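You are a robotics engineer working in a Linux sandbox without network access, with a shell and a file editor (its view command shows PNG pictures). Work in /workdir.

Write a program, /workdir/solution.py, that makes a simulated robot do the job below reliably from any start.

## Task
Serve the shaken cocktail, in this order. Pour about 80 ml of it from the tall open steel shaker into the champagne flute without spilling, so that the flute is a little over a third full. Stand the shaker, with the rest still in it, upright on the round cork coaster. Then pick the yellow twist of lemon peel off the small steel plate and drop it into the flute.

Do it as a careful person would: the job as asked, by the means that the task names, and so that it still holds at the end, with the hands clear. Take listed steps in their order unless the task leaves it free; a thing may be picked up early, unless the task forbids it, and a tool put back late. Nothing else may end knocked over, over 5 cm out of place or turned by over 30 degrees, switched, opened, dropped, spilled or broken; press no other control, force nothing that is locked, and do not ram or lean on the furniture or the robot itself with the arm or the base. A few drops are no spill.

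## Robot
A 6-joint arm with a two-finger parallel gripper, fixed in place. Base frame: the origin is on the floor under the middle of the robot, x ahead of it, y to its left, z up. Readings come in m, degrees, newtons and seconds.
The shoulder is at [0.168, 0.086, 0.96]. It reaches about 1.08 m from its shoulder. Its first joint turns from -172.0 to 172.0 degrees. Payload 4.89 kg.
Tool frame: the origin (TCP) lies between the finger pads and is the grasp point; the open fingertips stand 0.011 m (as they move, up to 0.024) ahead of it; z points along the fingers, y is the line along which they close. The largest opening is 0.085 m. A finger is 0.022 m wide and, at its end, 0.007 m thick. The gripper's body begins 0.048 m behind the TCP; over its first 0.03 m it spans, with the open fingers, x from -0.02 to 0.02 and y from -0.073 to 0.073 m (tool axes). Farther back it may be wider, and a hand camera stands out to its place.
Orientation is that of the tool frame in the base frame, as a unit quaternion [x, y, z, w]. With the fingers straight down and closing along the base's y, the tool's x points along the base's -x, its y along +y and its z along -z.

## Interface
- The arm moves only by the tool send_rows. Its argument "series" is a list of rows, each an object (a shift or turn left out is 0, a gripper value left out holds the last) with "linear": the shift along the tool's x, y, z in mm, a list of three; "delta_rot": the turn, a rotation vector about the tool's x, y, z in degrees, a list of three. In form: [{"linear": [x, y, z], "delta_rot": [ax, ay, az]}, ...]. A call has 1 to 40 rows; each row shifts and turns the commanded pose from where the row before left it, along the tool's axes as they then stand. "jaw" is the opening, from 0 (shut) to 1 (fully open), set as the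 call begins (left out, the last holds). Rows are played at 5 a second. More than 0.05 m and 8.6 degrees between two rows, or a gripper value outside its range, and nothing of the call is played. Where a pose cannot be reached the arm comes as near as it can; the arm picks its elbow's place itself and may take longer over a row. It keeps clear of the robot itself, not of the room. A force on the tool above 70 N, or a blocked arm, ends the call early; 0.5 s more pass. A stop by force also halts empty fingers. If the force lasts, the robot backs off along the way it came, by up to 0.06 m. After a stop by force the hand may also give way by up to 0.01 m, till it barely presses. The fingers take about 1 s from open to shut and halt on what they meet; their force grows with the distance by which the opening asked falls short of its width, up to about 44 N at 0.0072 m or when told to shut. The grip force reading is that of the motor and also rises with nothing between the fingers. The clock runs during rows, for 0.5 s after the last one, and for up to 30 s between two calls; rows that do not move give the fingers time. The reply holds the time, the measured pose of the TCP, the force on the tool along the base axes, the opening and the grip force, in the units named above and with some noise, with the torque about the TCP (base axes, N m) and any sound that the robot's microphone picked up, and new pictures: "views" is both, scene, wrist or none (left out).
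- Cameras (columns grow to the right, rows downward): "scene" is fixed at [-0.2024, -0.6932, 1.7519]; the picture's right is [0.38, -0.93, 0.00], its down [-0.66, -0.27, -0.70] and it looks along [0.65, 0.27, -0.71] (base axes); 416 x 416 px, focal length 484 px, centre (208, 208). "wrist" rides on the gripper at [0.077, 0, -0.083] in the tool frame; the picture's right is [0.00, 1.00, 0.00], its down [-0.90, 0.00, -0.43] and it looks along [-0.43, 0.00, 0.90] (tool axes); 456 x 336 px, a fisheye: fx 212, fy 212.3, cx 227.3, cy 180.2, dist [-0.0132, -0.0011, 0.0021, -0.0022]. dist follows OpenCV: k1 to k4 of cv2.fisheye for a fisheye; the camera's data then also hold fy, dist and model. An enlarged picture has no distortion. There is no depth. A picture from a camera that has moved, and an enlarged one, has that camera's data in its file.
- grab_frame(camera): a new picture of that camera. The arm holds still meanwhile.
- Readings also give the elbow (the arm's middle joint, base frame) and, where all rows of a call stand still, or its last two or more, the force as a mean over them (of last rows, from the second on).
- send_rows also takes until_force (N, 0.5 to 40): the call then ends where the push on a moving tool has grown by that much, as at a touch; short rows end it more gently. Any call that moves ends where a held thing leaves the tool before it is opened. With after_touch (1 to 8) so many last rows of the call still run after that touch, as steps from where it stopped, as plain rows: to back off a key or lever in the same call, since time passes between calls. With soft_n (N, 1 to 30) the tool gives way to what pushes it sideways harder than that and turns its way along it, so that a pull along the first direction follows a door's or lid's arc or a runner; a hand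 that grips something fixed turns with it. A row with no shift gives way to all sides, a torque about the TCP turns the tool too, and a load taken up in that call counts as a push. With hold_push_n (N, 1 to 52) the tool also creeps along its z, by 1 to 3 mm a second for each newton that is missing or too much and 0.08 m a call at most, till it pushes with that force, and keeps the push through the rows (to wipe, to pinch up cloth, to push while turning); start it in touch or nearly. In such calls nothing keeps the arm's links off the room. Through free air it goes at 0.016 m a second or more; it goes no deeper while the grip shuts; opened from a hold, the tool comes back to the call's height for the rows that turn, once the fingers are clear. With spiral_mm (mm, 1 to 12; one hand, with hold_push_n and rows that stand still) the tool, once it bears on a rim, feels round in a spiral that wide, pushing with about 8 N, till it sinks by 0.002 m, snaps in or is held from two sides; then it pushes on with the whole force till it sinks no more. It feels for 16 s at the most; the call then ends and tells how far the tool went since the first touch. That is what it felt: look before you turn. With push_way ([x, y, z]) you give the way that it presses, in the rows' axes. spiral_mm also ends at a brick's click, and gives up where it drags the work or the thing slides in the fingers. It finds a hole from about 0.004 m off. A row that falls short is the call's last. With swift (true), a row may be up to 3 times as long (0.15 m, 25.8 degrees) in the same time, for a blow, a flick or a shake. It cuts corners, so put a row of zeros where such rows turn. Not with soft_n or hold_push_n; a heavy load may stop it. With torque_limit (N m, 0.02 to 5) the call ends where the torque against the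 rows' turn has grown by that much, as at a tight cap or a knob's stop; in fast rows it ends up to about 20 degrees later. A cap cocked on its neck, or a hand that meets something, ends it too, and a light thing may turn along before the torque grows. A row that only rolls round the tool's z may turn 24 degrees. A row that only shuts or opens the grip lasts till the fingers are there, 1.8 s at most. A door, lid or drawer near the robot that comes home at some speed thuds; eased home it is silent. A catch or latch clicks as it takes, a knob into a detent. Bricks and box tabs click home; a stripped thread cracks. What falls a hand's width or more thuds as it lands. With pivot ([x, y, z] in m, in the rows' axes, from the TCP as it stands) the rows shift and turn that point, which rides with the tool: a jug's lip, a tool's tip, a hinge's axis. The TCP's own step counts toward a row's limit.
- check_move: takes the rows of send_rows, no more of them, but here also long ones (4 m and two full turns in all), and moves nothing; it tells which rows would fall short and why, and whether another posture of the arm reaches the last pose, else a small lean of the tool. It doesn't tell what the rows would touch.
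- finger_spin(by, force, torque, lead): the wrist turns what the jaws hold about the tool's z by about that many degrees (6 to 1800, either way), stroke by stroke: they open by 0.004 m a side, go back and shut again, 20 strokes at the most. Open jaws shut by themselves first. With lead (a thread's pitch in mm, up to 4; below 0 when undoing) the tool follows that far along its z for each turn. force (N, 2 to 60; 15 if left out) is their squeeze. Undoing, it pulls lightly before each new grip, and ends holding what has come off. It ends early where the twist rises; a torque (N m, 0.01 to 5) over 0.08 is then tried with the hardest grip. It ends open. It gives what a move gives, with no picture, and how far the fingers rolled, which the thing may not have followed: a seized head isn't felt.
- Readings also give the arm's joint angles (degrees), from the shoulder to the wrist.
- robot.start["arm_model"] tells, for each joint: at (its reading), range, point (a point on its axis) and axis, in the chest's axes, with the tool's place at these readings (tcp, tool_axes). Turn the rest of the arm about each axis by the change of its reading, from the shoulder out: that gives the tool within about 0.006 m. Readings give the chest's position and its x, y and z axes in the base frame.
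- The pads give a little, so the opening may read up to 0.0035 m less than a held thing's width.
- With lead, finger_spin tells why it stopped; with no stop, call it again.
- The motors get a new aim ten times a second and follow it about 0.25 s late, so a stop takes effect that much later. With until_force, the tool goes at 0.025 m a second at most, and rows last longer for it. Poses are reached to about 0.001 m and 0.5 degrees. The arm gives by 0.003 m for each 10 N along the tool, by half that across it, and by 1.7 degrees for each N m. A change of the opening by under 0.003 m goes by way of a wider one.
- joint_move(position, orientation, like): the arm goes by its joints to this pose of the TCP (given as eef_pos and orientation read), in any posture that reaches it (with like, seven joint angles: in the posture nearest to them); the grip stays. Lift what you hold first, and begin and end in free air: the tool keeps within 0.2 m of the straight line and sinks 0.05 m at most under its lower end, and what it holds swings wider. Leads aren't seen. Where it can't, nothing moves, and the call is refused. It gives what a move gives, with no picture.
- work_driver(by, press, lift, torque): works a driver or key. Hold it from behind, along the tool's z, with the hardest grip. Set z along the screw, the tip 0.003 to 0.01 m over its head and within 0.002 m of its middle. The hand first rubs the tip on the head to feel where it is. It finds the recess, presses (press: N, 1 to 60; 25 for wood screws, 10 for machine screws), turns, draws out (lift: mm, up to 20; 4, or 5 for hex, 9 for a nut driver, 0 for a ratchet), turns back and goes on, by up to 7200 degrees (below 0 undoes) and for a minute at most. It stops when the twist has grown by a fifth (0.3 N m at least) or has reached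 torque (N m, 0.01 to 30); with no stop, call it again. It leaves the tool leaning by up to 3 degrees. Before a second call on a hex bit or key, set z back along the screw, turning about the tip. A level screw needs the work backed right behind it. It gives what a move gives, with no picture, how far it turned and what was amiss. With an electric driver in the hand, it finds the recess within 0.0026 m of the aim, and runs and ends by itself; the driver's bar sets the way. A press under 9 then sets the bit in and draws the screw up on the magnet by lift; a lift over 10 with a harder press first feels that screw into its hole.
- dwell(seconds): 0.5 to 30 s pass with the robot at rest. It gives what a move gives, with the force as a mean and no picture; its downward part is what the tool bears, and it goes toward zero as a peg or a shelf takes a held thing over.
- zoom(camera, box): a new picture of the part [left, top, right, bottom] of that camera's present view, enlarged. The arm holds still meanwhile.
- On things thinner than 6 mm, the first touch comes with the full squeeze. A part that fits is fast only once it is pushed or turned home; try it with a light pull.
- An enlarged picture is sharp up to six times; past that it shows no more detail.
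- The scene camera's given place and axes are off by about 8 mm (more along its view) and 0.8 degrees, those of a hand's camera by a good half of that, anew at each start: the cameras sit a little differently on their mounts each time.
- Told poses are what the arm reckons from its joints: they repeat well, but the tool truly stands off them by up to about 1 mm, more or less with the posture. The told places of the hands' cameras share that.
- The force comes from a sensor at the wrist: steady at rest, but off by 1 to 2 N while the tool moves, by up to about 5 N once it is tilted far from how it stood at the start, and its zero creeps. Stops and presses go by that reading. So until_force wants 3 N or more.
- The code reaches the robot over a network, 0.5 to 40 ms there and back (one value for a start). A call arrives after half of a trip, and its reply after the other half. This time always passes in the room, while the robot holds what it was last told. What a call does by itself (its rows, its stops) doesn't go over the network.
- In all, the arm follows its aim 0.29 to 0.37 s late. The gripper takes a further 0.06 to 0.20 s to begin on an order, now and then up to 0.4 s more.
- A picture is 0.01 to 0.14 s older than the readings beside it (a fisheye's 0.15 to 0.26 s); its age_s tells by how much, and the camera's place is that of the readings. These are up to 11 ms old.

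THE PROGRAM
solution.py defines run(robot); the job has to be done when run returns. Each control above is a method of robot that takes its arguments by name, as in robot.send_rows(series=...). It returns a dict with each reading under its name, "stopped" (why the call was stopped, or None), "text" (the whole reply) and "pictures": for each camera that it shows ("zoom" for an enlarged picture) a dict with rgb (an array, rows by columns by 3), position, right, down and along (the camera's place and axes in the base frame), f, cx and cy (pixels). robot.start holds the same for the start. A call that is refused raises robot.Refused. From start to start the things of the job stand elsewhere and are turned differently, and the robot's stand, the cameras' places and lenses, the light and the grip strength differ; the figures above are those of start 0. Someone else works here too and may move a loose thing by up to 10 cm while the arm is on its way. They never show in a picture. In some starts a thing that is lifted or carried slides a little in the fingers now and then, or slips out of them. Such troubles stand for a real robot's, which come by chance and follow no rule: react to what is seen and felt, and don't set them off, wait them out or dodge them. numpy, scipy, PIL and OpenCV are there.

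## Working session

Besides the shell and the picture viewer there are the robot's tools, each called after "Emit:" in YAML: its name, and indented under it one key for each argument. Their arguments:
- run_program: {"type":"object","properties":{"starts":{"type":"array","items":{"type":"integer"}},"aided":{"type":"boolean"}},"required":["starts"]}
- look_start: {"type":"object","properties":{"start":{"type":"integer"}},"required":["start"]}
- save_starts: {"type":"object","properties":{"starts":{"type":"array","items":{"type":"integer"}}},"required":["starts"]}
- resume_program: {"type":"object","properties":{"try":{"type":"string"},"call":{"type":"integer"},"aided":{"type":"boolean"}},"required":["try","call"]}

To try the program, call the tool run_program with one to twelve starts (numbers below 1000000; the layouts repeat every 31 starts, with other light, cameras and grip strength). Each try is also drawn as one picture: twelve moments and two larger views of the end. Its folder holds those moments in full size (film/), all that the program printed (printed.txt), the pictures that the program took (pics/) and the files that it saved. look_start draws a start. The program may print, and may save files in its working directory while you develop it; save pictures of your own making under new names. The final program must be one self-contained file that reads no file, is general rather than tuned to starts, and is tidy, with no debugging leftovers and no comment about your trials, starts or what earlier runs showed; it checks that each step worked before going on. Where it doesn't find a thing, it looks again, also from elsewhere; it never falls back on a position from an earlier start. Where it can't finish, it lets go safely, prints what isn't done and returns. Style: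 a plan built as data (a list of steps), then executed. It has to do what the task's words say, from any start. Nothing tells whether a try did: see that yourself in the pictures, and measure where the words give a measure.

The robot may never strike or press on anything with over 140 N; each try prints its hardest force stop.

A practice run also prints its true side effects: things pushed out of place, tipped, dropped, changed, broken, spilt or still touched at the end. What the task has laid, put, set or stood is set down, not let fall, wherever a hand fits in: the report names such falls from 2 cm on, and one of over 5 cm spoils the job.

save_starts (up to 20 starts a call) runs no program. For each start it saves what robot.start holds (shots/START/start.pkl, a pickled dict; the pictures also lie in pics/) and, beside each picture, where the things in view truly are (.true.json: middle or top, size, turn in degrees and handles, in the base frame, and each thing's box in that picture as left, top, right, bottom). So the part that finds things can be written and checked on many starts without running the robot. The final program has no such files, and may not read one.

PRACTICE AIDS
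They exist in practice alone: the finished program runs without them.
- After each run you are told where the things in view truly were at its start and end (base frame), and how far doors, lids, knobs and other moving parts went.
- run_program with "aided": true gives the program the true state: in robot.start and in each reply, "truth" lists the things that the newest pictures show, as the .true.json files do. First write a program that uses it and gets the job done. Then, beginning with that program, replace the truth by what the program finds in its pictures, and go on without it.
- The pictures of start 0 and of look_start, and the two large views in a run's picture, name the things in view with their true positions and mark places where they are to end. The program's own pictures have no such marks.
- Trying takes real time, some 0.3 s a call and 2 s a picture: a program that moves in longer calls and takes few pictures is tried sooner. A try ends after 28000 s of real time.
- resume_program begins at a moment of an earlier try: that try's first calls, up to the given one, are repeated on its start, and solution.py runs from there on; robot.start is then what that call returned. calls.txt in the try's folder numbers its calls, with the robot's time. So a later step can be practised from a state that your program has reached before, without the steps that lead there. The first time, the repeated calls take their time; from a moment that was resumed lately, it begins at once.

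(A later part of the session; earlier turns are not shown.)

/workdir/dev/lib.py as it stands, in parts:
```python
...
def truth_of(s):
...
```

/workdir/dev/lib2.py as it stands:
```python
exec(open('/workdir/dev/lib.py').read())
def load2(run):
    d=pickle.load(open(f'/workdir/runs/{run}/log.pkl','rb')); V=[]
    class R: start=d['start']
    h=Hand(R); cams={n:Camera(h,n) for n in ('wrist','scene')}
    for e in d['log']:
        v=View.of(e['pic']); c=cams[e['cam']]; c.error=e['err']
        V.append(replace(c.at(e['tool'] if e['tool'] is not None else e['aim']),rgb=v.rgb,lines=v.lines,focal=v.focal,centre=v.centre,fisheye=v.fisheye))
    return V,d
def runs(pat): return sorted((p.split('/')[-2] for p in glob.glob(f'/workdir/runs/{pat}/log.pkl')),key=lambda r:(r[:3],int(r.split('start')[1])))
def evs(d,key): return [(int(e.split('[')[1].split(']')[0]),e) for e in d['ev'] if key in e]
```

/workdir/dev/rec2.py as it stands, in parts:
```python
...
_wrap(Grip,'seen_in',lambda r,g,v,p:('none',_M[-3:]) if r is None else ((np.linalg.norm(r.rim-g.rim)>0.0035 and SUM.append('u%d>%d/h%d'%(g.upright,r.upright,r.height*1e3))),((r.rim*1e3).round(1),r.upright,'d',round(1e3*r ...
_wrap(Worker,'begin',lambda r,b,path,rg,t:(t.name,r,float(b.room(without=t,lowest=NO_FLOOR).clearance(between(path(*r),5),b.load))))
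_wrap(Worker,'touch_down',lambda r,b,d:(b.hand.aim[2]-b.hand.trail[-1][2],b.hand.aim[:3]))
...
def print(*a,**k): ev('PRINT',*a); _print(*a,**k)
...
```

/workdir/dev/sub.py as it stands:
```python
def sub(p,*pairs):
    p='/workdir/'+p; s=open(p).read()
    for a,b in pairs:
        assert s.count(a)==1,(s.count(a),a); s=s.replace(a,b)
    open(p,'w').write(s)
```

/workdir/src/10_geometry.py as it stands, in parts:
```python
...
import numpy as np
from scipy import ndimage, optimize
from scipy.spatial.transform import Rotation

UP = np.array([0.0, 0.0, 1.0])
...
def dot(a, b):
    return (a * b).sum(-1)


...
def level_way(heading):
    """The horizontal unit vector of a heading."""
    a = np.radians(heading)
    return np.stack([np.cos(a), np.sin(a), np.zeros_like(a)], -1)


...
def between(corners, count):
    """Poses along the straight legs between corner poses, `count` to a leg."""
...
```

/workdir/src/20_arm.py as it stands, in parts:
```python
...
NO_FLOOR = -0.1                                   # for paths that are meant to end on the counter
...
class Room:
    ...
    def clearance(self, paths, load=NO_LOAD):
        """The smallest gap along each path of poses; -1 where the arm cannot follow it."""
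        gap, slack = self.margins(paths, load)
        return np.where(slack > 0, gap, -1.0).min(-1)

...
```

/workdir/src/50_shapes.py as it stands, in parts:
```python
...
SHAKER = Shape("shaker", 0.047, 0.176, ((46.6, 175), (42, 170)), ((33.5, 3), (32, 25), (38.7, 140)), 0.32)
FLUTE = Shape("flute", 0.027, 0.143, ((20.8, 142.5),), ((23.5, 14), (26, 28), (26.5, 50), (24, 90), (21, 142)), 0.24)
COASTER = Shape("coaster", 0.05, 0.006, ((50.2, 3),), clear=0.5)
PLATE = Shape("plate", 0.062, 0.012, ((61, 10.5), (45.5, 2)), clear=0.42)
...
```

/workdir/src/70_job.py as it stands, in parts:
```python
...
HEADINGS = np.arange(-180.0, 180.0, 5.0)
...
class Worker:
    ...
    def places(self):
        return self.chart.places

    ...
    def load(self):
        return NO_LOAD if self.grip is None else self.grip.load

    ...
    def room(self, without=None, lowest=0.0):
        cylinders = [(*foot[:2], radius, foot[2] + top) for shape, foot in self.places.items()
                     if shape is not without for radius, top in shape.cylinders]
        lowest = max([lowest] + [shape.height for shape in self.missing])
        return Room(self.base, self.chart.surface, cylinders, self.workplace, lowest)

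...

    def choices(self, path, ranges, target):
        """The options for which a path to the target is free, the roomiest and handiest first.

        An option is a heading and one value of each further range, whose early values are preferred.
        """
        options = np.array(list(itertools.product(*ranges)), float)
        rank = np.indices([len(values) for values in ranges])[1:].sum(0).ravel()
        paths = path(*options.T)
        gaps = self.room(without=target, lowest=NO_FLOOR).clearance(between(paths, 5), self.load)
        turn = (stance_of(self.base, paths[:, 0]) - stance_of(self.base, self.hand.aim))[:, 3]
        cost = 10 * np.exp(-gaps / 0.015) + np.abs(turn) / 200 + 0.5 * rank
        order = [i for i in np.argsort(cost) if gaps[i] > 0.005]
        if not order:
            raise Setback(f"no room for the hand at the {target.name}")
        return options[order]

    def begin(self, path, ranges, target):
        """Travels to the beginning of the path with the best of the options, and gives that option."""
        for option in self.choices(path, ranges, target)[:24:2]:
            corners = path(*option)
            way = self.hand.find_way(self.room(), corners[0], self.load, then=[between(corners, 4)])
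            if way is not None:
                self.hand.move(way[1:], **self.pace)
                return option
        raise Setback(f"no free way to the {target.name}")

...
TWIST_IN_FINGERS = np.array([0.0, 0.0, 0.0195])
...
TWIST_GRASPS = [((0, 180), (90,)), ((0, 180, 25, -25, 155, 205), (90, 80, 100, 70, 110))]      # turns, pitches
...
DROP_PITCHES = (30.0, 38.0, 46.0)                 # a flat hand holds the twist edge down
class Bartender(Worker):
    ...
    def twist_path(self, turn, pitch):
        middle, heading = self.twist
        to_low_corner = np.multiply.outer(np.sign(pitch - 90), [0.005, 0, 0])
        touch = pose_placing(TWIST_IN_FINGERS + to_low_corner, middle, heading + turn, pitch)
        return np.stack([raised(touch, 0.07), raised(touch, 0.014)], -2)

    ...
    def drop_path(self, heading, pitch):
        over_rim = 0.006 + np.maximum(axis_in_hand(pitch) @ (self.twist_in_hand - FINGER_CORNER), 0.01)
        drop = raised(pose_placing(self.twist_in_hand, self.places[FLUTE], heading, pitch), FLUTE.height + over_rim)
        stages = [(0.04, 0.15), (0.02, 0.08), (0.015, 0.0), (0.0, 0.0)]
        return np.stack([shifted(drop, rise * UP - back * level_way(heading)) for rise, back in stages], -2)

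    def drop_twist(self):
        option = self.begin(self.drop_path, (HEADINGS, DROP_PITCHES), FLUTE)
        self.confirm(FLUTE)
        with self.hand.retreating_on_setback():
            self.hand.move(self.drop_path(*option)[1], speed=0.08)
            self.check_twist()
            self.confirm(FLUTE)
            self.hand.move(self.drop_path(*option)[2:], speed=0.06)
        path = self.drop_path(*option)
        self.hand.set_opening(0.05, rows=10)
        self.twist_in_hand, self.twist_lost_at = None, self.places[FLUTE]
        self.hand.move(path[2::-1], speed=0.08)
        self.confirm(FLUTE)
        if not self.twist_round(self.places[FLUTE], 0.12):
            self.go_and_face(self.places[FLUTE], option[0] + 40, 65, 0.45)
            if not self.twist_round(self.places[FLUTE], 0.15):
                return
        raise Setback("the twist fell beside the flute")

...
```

```bash
cd /workdir; cat > dev/carry.py <<'E'
exec(open('dev/lib2.py').read())
seen=set(); tot=[]
for r in runs('029_*')+runs('030_*')+runs('020_*')+runs('019_*'):
    k=int(r.split('start')[1])%31
    if k in seen: continue
    seen.add(k); d=pickle.load(open(f'runs/{r}/log.pkl','rb'))
    class R: start=d['start']
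    b=Bartender(R); T=truth_of(k); b.chart.places={globals()[n.upper()]:v for n,v in d['places'].items()}; P=b.places
    P[SHAKER]=P[COASTER]+0.006*UP; b.workplace=list(P.values())+[np.append(T['shaker'],.92)]; W=list(b.workplace)
    b.twist=(np.append(T['twist'],.9255),177.); b.hand.aim=b.twist_path(180,90)[0]; b.twist_in_hand=TWIST_IN_FINGERS
    edge=P[PLATE][1]+0.31
    def recoverable(spot,hd):
        if spot[1]>edge-0.015 or any(np.linalg.norm((spot-f)[:2])<s.radius for s,f in P.items() if s not in (PLATE,FLUTE)): return 0
        b.twist=(spot+0.0055*UP,hd); b.workplace=W+[spot]
        for rg in TWIST_GRASPS:
            with suppress(Setback): b.choices(b.twist_path,rg,PLATE); return 1
        return 0
    out=[]
    for extra in eval(sys.argv[1]):
        b.workplace=W
        o=(b.choices(b.drop_path,(HEADINGS,DROP_PITCHES),FLUTE,extra) if extra else b.choices(b.drop_path,(HEADINGS,DROP_PITCHES),FLUTE))[0]
        g=b.room(without=FLUTE,lowest=NO_FLOOR).clearance(between(b.drop_path(*o),5))
        s=np.mean([recoverable(P[FLUTE]-a*level_way(o[0])+c*level_way(o[0]+90),hd) for a,c in [(.07,.015),(.085,-.015),(.11,0),(.15,0)] for hd in (0,60,120)])
        out.append((o[0],o[1],g*1e3,s*100))
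    tot.append(out); print(r,*['%4d %2d g%2d %3d%% |'%x for x in out])
print(np.mean(tot,0))
E
OMP_NUM_THREADS=1 python dev/carry.py '[None]'
```

```text
029_start138 -165 38 g65 100% |
029_start139 -125 30 g37   8% |
029_start140   35 30 g57  91% |
029_start141   30 38 g41  91% |
029_start142 -165 38 g70 100% |
029_start143 -170 38 g118 100% |
029_start144 -155 38 g91 100% |
029_start145   20 30 g27 100% |
029_start146   15 30 g46 100% |
029_start147   25 30 g33 100% |
029_start148   45 30 g55  83% |
029_start149 -165 38 g90 100% |
030_start150   45 30 g62  83% |
030_start151  170 38 g89  91% |
030_start152  -55 30 g66   0% |
030_start153 -150 38 g67  91% |
030_start154   10 38 g41 100% |
030_start155   15 30 g50 100% |
030_start156 -175 38 g56 100% |
030_start157 -180 46 g25 100% |
030_start158 -165 38 g64 100% |
030_start159 -165 38 g57 100% |
030_start160  -45 30 g59   0% |
020_start130   20 38 g41 100% |
020_start131 -160 30 g48 100% |
020_start132   35 30 g42  91% |
020_start133  -50 30 g82   0% |
020_start134 -165 38 g88 100% |
020_start135   20 30 g43 100% |
020_start136  170 38 g75  75% |
020_start137 -165 38 g95 100% |
[[-56.9355  34.6452  61.1286  84.1398]]
```

```bash
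cd /workdir; cat > /tmp/e6.py <<'E'
exec(open('dev/sub.py').read())
sub('src/10_geometry.py',('from scipy import ndimage, optimize\n','from scipy import ndimage, optimize\nfrom scipy.spatial import ConvexHull\n'))
sub('src/70_job.py',
('def choices(self, path, ranges, target):','def choices(self, path, ranges, target, drawback=None):'),
('''+ np.abs(turn) / 200 + 0.5 * rank
''','''+ np.abs(turn) / 200 + 0.5 * rank + (drawback(paths) if drawback else 0)
'''),
('def begin(self, path, ranges, target):','def begin(self, path, ranges, target, drawback=None):'),
('self.choices(path, ranges, target)[:24:2]','self.choices(path, ranges, target, drawback)[:24:2]'),
('''    def drop_twist(self):
        option = self.begin(self.drop_path, (HEADINGS, DROP_PITCHES), FLUTE)
''','''    def bad_ground(self, paths):
        """How far paths begin from free counter, where a twist that falls can be picked up again."""
        spots = paths[:, :2, None, :2]
        sides = ConvexHull(np.array(self.workplace)[:, :2], qhull_options="QJ").equations
        outside = np.maximum((dot(spots, sides[:, :2]) + sides[:, 2]).max(-1), 0)
        gap = np.min([np.linalg.norm(spots[:, :, 0] - foot[:2], axis=-1) - shape.radius
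                      for shape, foot in self.places.items() if shape not in (FLUTE, PLATE)], 0)
        return (15 * outside + 3 * np.exp(-np.maximum(gap, 0) / 0.03)).mean(-1)

    def drop_twist(self):
        option = self.begin(self.drop_path, (HEADINGS, DROP_PITCHES), FLUTE, self.bad_ground)
'''))
sub('dev/rec2.py',('lambda r,b,path,rg,t:','lambda r,b,path,rg,t,*a:'))
E
python /tmp/e6.py; OMP_NUM_THREADS=1 python dev/carry.py '[None,b.bad_ground]'
```

```text
029_start138 -165 38 g65 100% | -165 38 g65 100% |
029_start139 -125 30 g37   8% | -170 38 g38 100% |
029_start140   35 30 g57  91% |   35 30 g57  91% |
029_start141   30 38 g41  91% |   30 38 g41  91% |
029_start142 -165 38 g70 100% | -165 38 g70 100% |
029_start143 -170 38 g118 100% | -170 38 g118 100% |
029_start144 -155 38 g91 100% | -150 38 g86  91% |
029_start145   20 30 g27 100% |   20 30 g27 100% |
029_start146   15 30 g46 100% |   15 30 g46 100% |
029_start147   25 30 g33 100% |   25 30 g33 100% |
029_start148   45 30 g55  83% |   45 30 g55  83% |
029_start149 -165 38 g90 100% | -160 38 g98 100% |
030_start150   45 30 g62  83% |   45 30 g62  83% |
030_start151  170 38 g89  91% |  170 38 g89  91% |
030_start152  -55 30 g66   0% |  -55 30 g66   0% |
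030_start153 -150 38 g67  91% | -150 38 g67  91% |
030_start154   10 38 g41 100% | -155 38 g59 100% |
030_start155   15 30 g50 100% |  -20 46 g46  91% |
030_start156 -175 38 g56 100% | -175 38 g56 100% |
030_start157 -180 46 g25 100% | -180 46 g25 100% |
030_start158 -165 38 g64 100% | -160 38 g64 100% |
030_start159 -165 38 g57 100% | -165 38 g57 100% |
030_start160  -45 30 g59   0% |  -35 30 g63   0% |
020_start130   20 38 g41 100% | -160 38 g81 100% |
020_start131 -160 30 g48 100% | -160 30 g48 100% |
020_start132   35 30 g42  91% |   35 30 g42  91% |
020_start133  -50 30 g82   0% |  -50 30 g82   0% |
020_start134 -165 38 g88 100% | -165 38 g88 100% |
020_start135   20 30 g43 100% | -135 38 g96  91% |
020_start136  170 38 g75  75% |  170 38 g75  75% |
020_start137 -165 38 g95 100% | -160 38 g97 100% |
[[-56.9355  34.6452  61.1286  84.1398]
 [-74.6774  35.6774  64.9532  86.2903]]
```

```bash
cd /workdir; cat > /tmp/t.py <<'E'
exec(open('dev/lib2.py').read())
for r in ['030_start152','030_start160','020_start133']:
    k=int(r.split('start')[1])%31; d=pickle.load(open(f'runs/{r}/log.pkl','rb'))
    class R: start=d['start']
    b=Bartender(R); T=truth_of(k); b.chart.places={globals()[n.upper()]:v for n,v in d['places'].items()}; P=b.places
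    P[SHAKER]=P[COASTER]+0.006*UP; b.workplace=list(P.values())+[np.append(T['shaker'],.92)]; b.twist_in_hand=TWIST_IN_FINGERS
    print(r,{s.name:f[:2].round(2).tolist() for s,f in P.items()})
    for p in (30,38,46):
        paths=b.drop_path(HEADINGS,p+0*HEADINGS); g=b.room(without=FLUTE,lowest=NO_FLOOR).clearance(between(paths,5)); c=b.bad_ground(paths)
        print(p,' '.join('%d:g%d/%.1f'%(h,x*1e3,y) for h,x,y in list(zip(HEADINGS,g,c))[::2] if x>0.005))
E
OMP_NUM_THREADS=1 python /tmp/t.py
```

```text
030_start152 {'plate': [0.52, -0.66], 'coaster': [0.54, -0.42], 'jigger': [0.33, -0.5], 'bottle': [0.12, -0.43], 'flute': [0.38, -0.42], 'shaker': [0.54, -0.42]}
30 -90:g51/2.0 -80:g58/2.0 -50:g54/1.6 -40:g34/1.4 -30:g14/1.2 30:g26/0.9 40:g32/1.6 50:g58/1.8 60:g58/1.8
38 -130:g15/1.7 -110:g31/1.9 -100:g40/2.0 -90:g50/2.0 -80:g58/2.0 -50:g57/1.6 -40:g37/1.4 -30:g16/1.2 20:g5/0.6 30:g29/0.9 40:g38/1.6 50:g55/1.8 60:g69/1.8 70:g18/1.8
46 -130:g17/1.7 -120:g28/1.8 -110:g33/1.9 -100:g40/1.9 -90:g49/1.9 -80:g57/1.9 -50:g60/1.6 -40:g39/1.4 -30:g17/1.1 10:g11/0.5 20:g16/0.6 30:g35/1.0 40:g48/1.6 50:g55/1.8 60:g64/1.9 70:g61/1.8
030_start160 {'plate': [0.57, -0.61], 'coaster': [0.55, -0.38], 'jigger': [0.38, -0.45], 'bottle': [0.17, -0.38], 'flute': [0.44, -0.35], 'shaker': [0.55, -0.38]}
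30 -80:g29/2.0 -70:g38/1.9 -40:g63/1.5 -30:g54/1.2 -20:g28/1.0 30:g20/0.8 40:g33/1.4 50:g25/2.0 60:g18/2.1 70:g12/1.9
38 -100:g15/2.0 -90:g21/2.0 -80:g28/2.0 -70:g36/1.9 -40:g62/1.4 -30:g57/1.2 -20:g33/1.0 20:g11/0.5 30:g26/0.8 40:g32/1.4 50:g24/2.1 60:g17/2.1 70:g11/1.9
46 -110:g6/2.0 -100:g14/2.0 -90:g20/1.9 -80:g27/1.9 -70:g35/1.9 -40:g60/1.4 -30:g60/1.2 -20:g38/1.0 0:g5/0.5 10:g11/0.4 20:g22/0.5 30:g33/0.8 40:g31/1.4 50:g23/2.1 60:g17/2.2 70:g9/1.8
020_start133 {'plate': [0.52, -0.61], 'coaster': [0.55, -0.47], 'jigger': [0.33, -0.44], 'bottle': [0.12, -0.38], 'flute': [0.42, -0.36], 'shaker': [0.55, -0.47]}
30 -90:g83/2.0 -80:g91/2.0 -50:g82/1.6 -40:g61/1.4 -30:g43/1.1 -20:g24/0.9 20:g22/1.1 30:g37/1.8 40:g48/2.2 50:g56/2.1 60:g45/1.4 70:g22/0.8
38 -170:g14/1.7 -160:g28/1.8 -100:g74/1.9 -90:g82/2.0 -80:g90/1.9 -50:g85/1.6 -40:g65/1.4 -30:g47/1.1 -20:g24/0.9 10:g15/0.6 20:g28/1.1 30:g42/1.8 40:g53/2.2 50:g56/2.1 60:g45/1.4 70:g36/0.8
46 -170:g17/1.7 -160:g30/1.8 -150:g36/1.9 -140:g7/1.9 -130:g7/1.9 -120:g7/1.9 -110:g7/1.8 -100:g73/1.9 -90:g81/1.9 -80:g89/1.9 -70:g95/1.8 -50:g87/1.6 -40:g67/1.3 -30:g48/1.1 -20:g24/0.9 10:g26/0.6 20:g37/1.1 30:g50/1.7 40:g53/2.3 50:g55/2.1 60:g45/1.4 70:g38/0.8 80:g34/0.4
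```

```bash
cd /workdir; ls; ls dev src runs | head -120; wc -l src/*.py
```

```text
dev
old
pics
runs
shots
solution.py
src
start0
v
dev:
_res.py
b1.py
b2.py
b3.py
base.py
build.sh
carry.py
ct.py
e1.py
e2.py
e3.py
e4.py
e4b.py
e5.py
e6.py
e7.py
e8.py
e9.py
fake.py
feas.py
feas2.py
feas3.py
feas4.py
ft.py
ft2.py
gp.py
kin.py
lev.py
lib.py
lib2.py
lifts.py
mkres.py
p1.py
p2.py
p3.py
p4.py
p5.py
prof.py
q1.py
q10.py
q11.py
q12.py
q13.py
q14.py
q15.py
q16.py
q2.py
q3.py
q4.py
q5.py
q6.py
q7.py
q8.py
q9.py
r1.py
r10.py
r11.py
r12.py
r13.py
r14.py
r15.py
r16.py
r2.py
r3.py
r4.py
r5.py
r6.py
r7.py
r8.py
r9.py
rec.py
rec2.py
sheet.py
shove.py
show.py
sub.py
t1.py
t2.py
t3.py
t4.py
t5.py
t6.py
t7.py
true_err.pkl
tw_set.py
tw_test.py
world.py

runs:
002_start1
004_start0
005_start0
006_start0
007_start20
008_start20
009_start0
010_start1
010_start10
010_start14
010_start15
010_start17
010_start2
010_start22
010_start7
011_start0
012_start1
012_start10
012_start14
012_start15
012_start17
012_start2
012_start22
012_start7
013_start17
013_start7
014_start6
015_start32
015_start37
015_start38
   85 src/10_geometry.py
  151 src/20_arm.py
   96 src/30_hand.py
  142 src/40_view.py
  158 src/50_shapes.py
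   69 src/55_chart.py
   78 src/57_drink.py
   92 src/60_grip.py
  551 src/70_job.py
 1422 total
```

```bash
cd /workdir; cat dev/build.sh; cat src/10_geometry.py src/20_arm.py src/30_hand.py
```

```text
#!/bin/sh
cd /workdir
python - "$@" <<'P'
import glob,sys,re
s='\n\n\n'.join(open(f).read().strip('\n') for f in sorted(glob.glob('src/*.py')))+'\n'
for extra in sys.argv[1:]: s+=open(extra).read()
open('solution.py','w').write(s); compile(s,'solution.py','exec'); print(len(s.splitlines()),'lines')
P
"""Serve a shaken cocktail: pour it into the flute, stand the shaker on the coaster, add the twist.

Lengths are in metres and angles in degrees. A pose of the hand is an array
(x, y, z, heading, pitch, roll): the fingers point along the heading, `pitch` below the
horizontal, with the camera on their upper side.
"""
import itertools
from contextlib import contextmanager, suppress
from dataclasses import dataclass, replace
from functools import partial

import cv2
import numpy as np
from scipy import ndimage, optimize
from scipy.spatial import ConvexHull
from scipy.spatial.transform import Rotation

UP = np.array([0.0, 0.0, 1.0])


class Setback(Exception):
    """A step did not work out; it may be tried again."""


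# ---------------------------------------------------------------- geometry

def dot(a, b):
    return (a * b).sum(-1)


def unit(v):
    return v / np.linalg.norm(v, axis=-1, keepdims=True)


def level_way(heading):
    """The horizontal unit vector of a heading."""
    a = np.radians(heading)
    return np.stack([np.cos(a), np.sin(a), np.zeros_like(a)], -1)


def wrap(angle):
    return (angle + 180.0) % 360.0 - 180.0


LEVEL_HAND = np.array([[0.0, 0.0, 1.0], [0.0, -1.0, 0.0], [1.0, 0.0, 0.0]])


def axes_of(pose):
    """The tool's axes (as columns) for one pose or an array of them."""
    pose = np.asarray(pose, float)
    turn = Rotation.from_euler("ZXY", pose.reshape(-1, 6)[:, [3, 5, 4]], degrees=True)
    return (turn.as_matrix() @ LEVEL_HAND).reshape(pose.shape[:-1] + (3, 3))


def pose_of(position, axes):
    heading, roll, pitch = Rotation.from_matrix(axes @ LEVEL_HAND).as_euler("ZXY", degrees=True)
    return np.array([*position, heading, pitch, roll])


def pose_placing(point, target, heading, pitch, roll=0.0):
    """The pose that brings a point given in the tool's frame to a target in the room."""
    heading, pitch, roll = np.broadcast_arrays(heading, pitch, roll)
    pose = np.stack([0 * heading] * 3 + [heading, pitch, roll], -1).astype(float)
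    pose[..., :3] = target - np.einsum("...ij,...j->...i", axes_of(pose), point)
    return pose


def shifted(pose, shift):
    moved = np.array(pose, float)
    moved[..., :3] += shift
    return moved


def raised(pose, height):
    return shifted(pose, np.multiply.outer(height, UP))


def between(corners, count):
    """Poses along the straight legs between corner poses, `count` to a leg."""
    corners = np.asarray(corners, float)
    t = np.arange(count)[:, None] / count
    legs = corners[..., :-1, None, :] + t * np.diff(corners, axis=-2)[..., None, :]
    return np.concatenate([legs.reshape(corners.shape[:-2] + (-1, 6)), corners[..., -1:, :]], -2)


# ---------------------------------------------------------------- the arm's shape

UPPER_ARM, FOREARM, SIDE_OFFSET, WRIST_OFFSET, HAND_LENGTH = 0.425, 0.392, 0.134, 0.1, 0.242
JOINT_RANGE = np.array([[-165, 165], [-90, 107], [18, 158], [-60, 267], [18, 146], [-170, 170]])
LINK_BALLS = (6, 3, 10, 4, 4, 6)                  # upper arm, elbow, forearm and the three links of the wrist
LINK_RADII = np.repeat([0.056, 0.062, 0.044, 0.045, 0.045, 0.043], LINK_BALLS)
LINK_BERTH = np.repeat([0.025, 0.035, 0.015, 0.015, 0.01, 0.0], LINK_BALLS)       # kept from things in addition
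HAND_BALLS = np.array(
    [[0.080, 0, -0.097, 0.024], [0.055, 0, -0.115, 0.015]]
    + [[0, side * y, z, radius] for side in (-1, 1) for y, z, radius in
       [(0.052, -0.065, 0.023), (0.055, -0.040, 0.019), (0.052, -0.018, 0.015), (0.047, 0.002, 0.013)]]
    + [[0, 0, 0.008, 0.015]])
NO_LOAD = np.zeros((0, 4))
NEAR_BASE, FAR_FROM_BASE = 0.30, 0.47
SHOULDER_SWEEP, SHOULDER_TOP = 0.21, 0.09         # from the base
NO_FLOOR = -0.1                                   # for paths that are meant to end on the counter
CLUTTER = ((0.12, 0.16, 0.27, 0.36), (NO_FLOOR, 0.11, 0.14, 0.34))        # height allowed for, by distance from known places
MAST = [(-0.145, -0.172, 0.037, -1.0), (-0.116, -0.205, 0.12, 0.52)]      # x, y, radius, lower end; from the base


def wrist_offset(swing, pointing):
    """The arm's outward and leftward directions, and the direction of the link across its wrist."""
    out, left = level_way(swing), level_way(swing + 90)
    return out, left, unit(dot(pointing, out)[..., None] * UP - pointing[..., 2:] * out)


def stance_of(base, pose):
    """Poses as (swing of the arm, reach and height of the forearm's end, heading off the arm, pitch, roll)."""
    pointing = axes_of(pose)[..., 2]
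    wrist = pose[..., :3] - HAND_LENGTH * pointing - base
    span = np.maximum(np.hypot(wrist[..., 0], wrist[..., 1]), SIDE_OFFSET)
    swing = np.degrees(np.arctan2(wrist[..., 1], wrist[..., 0]) - np.arcsin(SIDE_OFFSET / span))
    out, _, offset = wrist_offset(swing, pointing)
    knuckle = wrist - WRIST_OFFSET * offset
    return np.stack([swing, dot(knuckle, out), knuckle[..., 2], (pose[..., 3] - swing) % 360,
                     pose[..., 4], pose[..., 5]], -1)


def pose_from(base, stance):
    pose = stance.copy()
    pose[..., 3] += stance[..., 0]
    pointing = axes_of(pose)[..., 2]
    out, left, offset = wrist_offset(stance[..., 0], pointing)
    pose[..., :3] = (base + stance[..., 1:2] * out + stance[..., 2:3] * UP + SIDE_OFFSET * left
                     + WRIST_OFFSET * offset + HAND_LENGTH * pointing)
    return pose


def posture(base, pose):
    """Joint angles for poses, elbow up, and the centres of the balls that cover the arm's links."""
    axes = axes_of(pose)
    x, z = axes[..., 0], axes[..., 2]
    swing, far, high = np.moveaxis(stance_of(base, pose)[..., :3], -1, 0)
    out, left, offset = wrist_offset(swing, z)
    wrist = pose[..., :3] - HAND_LENGTH * z - base
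    lean = np.arctan2(offset[..., 2], dot(offset, out))
    bend = np.arccos(np.clip((far ** 2 + high ** 2 - UPPER_ARM ** 2 - FOREARM ** 2) / (2 * UPPER_ARM * FOREARM), -1, 1))
    lift = np.arctan2(far, high) - np.arctan2(FOREARM * np.sin(bend), UPPER_ARM + FOREARM * np.cos(bend))
    joints = np.degrees(np.stack([
        np.radians(swing), lift, bend, lean + lift + bend, np.arccos(np.clip(dot(z, left), -1, 1)),
        np.arctan2(dot(x, np.cross(offset, z)), -dot(x, offset))], -1))
    elbow = UPPER_ARM * (np.sin(lift)[..., None] * out + np.cos(lift)[..., None] * UP)
    knuckle = far[..., None] * out + high[..., None] * UP
    links = [(0.4 * elbow + 0.138 * left, elbow + 0.138 * left), (elbow + 0.165 * left, elbow + 0.015 * left),
             (elbow + 0.007 * left, knuckle + 0.007 * left), (knuckle - 0.015 * left, knuckle + 0.127 * left),
             (wrist - 0.115 * offset, wrist), (wrist - 0.02 * z, wrist + 0.15 * z)]
    centres = [a + t * (b - a) for (a, b), count in zip(links, LINK_BALLS) for t in np.linspace(0, 1, count)]
    return joints, base + np.stack(centres, -2)


def cylinder_gap(x, y, beyond_end, radius):
    return np.hypot(np.maximum(np.hypot(x, y) - radius, 0), np.maximum(beyond_end, 0))


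@dataclass
class Room:
    """What the arm keeps clear of: the counter, upright cylinders (x, y, radius, top) and what may stand round about."""
    base: np.ndarray
    surface: float
    cylinders: list
    known_places: list
    lowest: float = 0.0                           # over the surface, anywhere

    def margins(self, poses, load=NO_LOAD):
        """For each pose: the gap to the room, and the slack to the robot's own limits and body."""
        poses = np.asarray(poses, float)
        joints, centres = posture(self.base, poses)
        balls = np.vstack([HAND_BALLS, load])
        hand = poses[..., None, :3] + balls[:, :3] @ np.swapaxes(axes_of(poses), -1, -2)
        own = np.linalg.norm(hand[..., :, None, :] - centres[..., None, 2:19:2, :], axis=-1)
        own = (own - balls[:, 3, None] - LINK_RADII[2:19:2]).min((-1, -2)) - 0.003
        centres, radii = np.concatenate([centres, hand], -2), np.concatenate([LINK_RADII, balls[:, 3]])
        local = centres - self.base
        travel_left = np.minimum(joints - JOINT_RANGE[:, 0], JOINT_RANGE[:, 1] - joints).min(-1)
        slack = np.minimum(own, 0.002 * travel_left)
        slack[..., 1:][np.abs(np.diff(joints, axis=-2)).max(-1) > 90] = -1.0
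        x, y, z = np.moveaxis(centres, -1, 0)
        reach = np.hypot(local[..., 0], local[..., 1])
        floor = np.where(reach > NEAR_BASE, self.lowest, -1.0)
        if self.known_places:
            away = np.min([np.hypot(x - place[0], y - place[1]) for place in self.known_places], 0)
            floor = np.maximum(floor, np.where(reach > FAR_FROM_BASE, np.interp(away + radii / 2, *CLUTTER), -1.0))
        gap = z - self.surface - floor
        for cx, cy, radius, top in self.cylinders:
            gap = np.minimum(gap, cylinder_gap(x - cx, y - cy, z - top, radius))
        links = len(LINK_BERTH)
        gap[..., :links] -= LINK_BERTH
        shoulder = cylinder_gap(reach, 0.0, local[..., 2] - SHOULDER_TOP, SHOULDER_SWEEP)
        gap[..., links:] = np.minimum(gap, shoulder)[..., links:]
        for cx, cy, radius, end in MAST:
            gap = np.minimum(gap, cylinder_gap(local[..., 0] - cx, local[..., 1] - cy, end - local[..., 2], radius))
        return (gap - radii).min(-1), slack

    def clearance(self, paths, load=NO_LOAD):
        """The smallest gap along each path of poses; -1 where the arm cannot follow it."""
        gap, slack = self.margins(paths, load)
        return np.where(slack > 0, gap, -1.0).min(-1)

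    def route(self, start, goal, load, random):
        """The poses of a short way with room to spare from start to goal, or None."""
        count = 100
        end_gaps, end_slacks = self.margins([[start], [goal]], load)
        best, lowest = None, np.inf
        for spread in (0.0, 0.5, 1.0, 1.0, 1.5, 1.5):
            corners = np.tile(np.array([start, start, start, goal, goal], float), (count, 1, 1))
            ceiling = max(start[2], goal[2]) + random.uniform(-0.05, 0.2, count)
            for i in (1, 3):
                corners[:, i, 2] = np.maximum(corners[:, i, 2], ceiling * (random.random(count) < 0.7))
                corners[:, i, :3] += spread * random.normal(0, 0.02, (count, 3))
            stances = stance_of(self.base, corners)
            stances[:, 1, 0] += spread * random.normal(0, 12, count) * (random.random(count) < 0.3)
            stances[:, 2] = (stances[:, 1] + stances[:, 3]) / 2
            stances[:, 2, :4] += spread * random.normal(0, [8, 0.07, 0.06, 20], (count, 4))
            if not len(load):
                stances[:, 2, 4] += (90 - stances[:, 2, 4]) * random.uniform(0, 1.5 * min(spread, 1), count)
            stances[:, 1:4, 1] = np.minimum(stances[:, 1:4, 1], np.sqrt(np.maximum(0.8 ** 2 - stances[:, 1:4, 2] ** 2, 0)))
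            poses = pose_from(self.base, between(stances, 14))
            gaps, slacks = self.margins(poses, load)
            steps = np.linalg.norm(np.diff(poses, axis=1, prepend=poses[:, :1]) * [1, 1, 1, 0.003, 0.003, 0.003], axis=-1)
            gone = np.cumsum(steps, axis=1)
            eased = 0.1 * np.maximum(np.stack([gone, gone[:, -1:] - gone], -1) - 0.05, 0) - 0.003
            fine = ((gaps >= np.minimum((end_gaps[:, 0] + eased).min(-1), 0.015))
                    & (slacks >= np.minimum((end_slacks[:, 0] + eased).min(-1), 0.0))).all(1)
            cost = np.where(fine, (steps * (1 + 60 * np.exp(-gaps / 0.015))).sum(1), np.inf)
            if cost.min() < lowest:
                best, lowest, gap = poses[cost.argmin()], cost.min(), gaps[cost.argmin()].min()
            if best is not None and gap > min(0.04, end_gaps.min() - 0.005):
                break
        return best


# ---------------------------------------------------------------- moving the hand

FULL_OPENING = 0.085
ROWS_PER_CALL = 40


class Hand:
    """Sends moves to the robot and keeps the commanded pose and the latest readings."""

    def __init__(self, robot):
        self.robot = robot
        self.reading = robot.start
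        self.aim = self.measured()
        self.at_rest = True
        self.trail = []                           # where its moves began
        self.random = np.random.default_rng(0)

    def measured(self):
        return pose_of(self.reading["eef_pos"], Rotation.from_quat(self.reading["orientation"]).as_matrix())

    def rows_through(self, poses):
        poses = np.vstack([self.aim, poses])
        axes = axes_of(poses)
        shifts = np.einsum("nji,nj->ni", axes[:-1], np.diff(poses[:, :3], axis=0)) * 1000
        turns = Rotation.from_matrix(np.swapaxes(axes[:-1], 1, 2) @ axes[1:]).as_rotvec(degrees=True)
        return [{"linear": s.tolist(), "delta_rot": t.tolist()} for s, t in zip(shifts, turns)]

    def play(self, poses, **options):
        """Goes through the poses, one to a row; gives the reason if the robot stopped early."""
        for first in range(0, len(poses), ROWS_PER_CALL):
            part = poses[first:first + ROWS_PER_CALL]
            self.reading = self.robot.send_rows(series=self.rows_through(part), **options)
            self.aim, self.at_rest = np.array(part[-1]), False
            if self.reading["stopped"]:
                self.aim = self.measured()
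                return self.reading["stopped"]
        return None

    def wait(self, seconds=0.8):
        self.reading, self.at_rest = self.robot.dwell(seconds=seconds), True

    def move(self, *corners, speed=0.2, turn_rate=35.0):
        """Goes smoothly along straight legs through the corner poses."""
        self.trail.append(self.aim)
        corners = np.vstack([self.aim, *corners])
        corners[:, 3] = np.unwrap(corners[:, 3], period=360)
        legs = np.diff(corners, axis=0)
        seconds = np.maximum(np.linalg.norm(legs[:, :3], axis=1) / speed, np.linalg.norm(legs[:, 3:], axis=1) / turn_rate)
        clock = np.concatenate([[0], np.cumsum(seconds + 1e-6)])
        count = int(np.ceil(5 * clock[-1])) + 3
        pace = np.minimum(np.minimum(np.arange(1, count + 1), np.arange(count, 0, -1)), 4)
        times = np.cumsum(pace) / pace.sum() * clock[-1]
        poses = np.column_stack([np.interp(times, clock, column) for column in corners.T])
        stopped = self.play(np.vstack([poses, poses[-1]]))
        if stopped:
            raise Setback(stopped)
        if np.linalg.norm(self.measured()[:3] - self.aim[:3]) > 0.01:
            self.aim = self.measured()
            raise Setback("the arm fell short of its pose")

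    @contextmanager
    def retreating_on_setback(self):
        """Brings the hand back the way it came if what follows goes wrong."""
        self.trail = [self.aim]
        try:
            yield
        except Setback:
            self.move(self.trail[::-1], speed=0.08)
            raise

    def can_follow(self, poses):
        """Asks the robot whether it reaches all of a way."""
        kept = np.unique(np.linspace(0, len(poses) - 1, ROWS_PER_CALL).round().astype(int))
        return "fall short" not in self.robot.check_move(series=self.rows_through(poses[kept]))["text"]

    def find_way(self, room, goal, load=NO_LOAD, then=()):
        """A free way to the goal from which the arm can also go on through the poses `then`, or None."""
        for _ in range(2):
            way = room.route(self.aim, goal, load, self.random)
            if way is None or self.can_follow(np.vstack([way[1:], *then])):
                return way
        return None

    def travel(self, room, goals, load=NO_LOAD, **pace):
        """Goes to the first of the goals that has a free way."""
        for goal in goals[:12]:
            way = self.find_way(room, goal, load)
            if way is not None:
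                return self.move(way[1:], **pace)
        raise Setback("no free way for the arm")

    def set_opening(self, width, rows=6):
        self.play([self.aim] * rows, jaw=float(np.clip(width / FULL_OPENING, 0, 1)))
        return self.reading["opening"]
```

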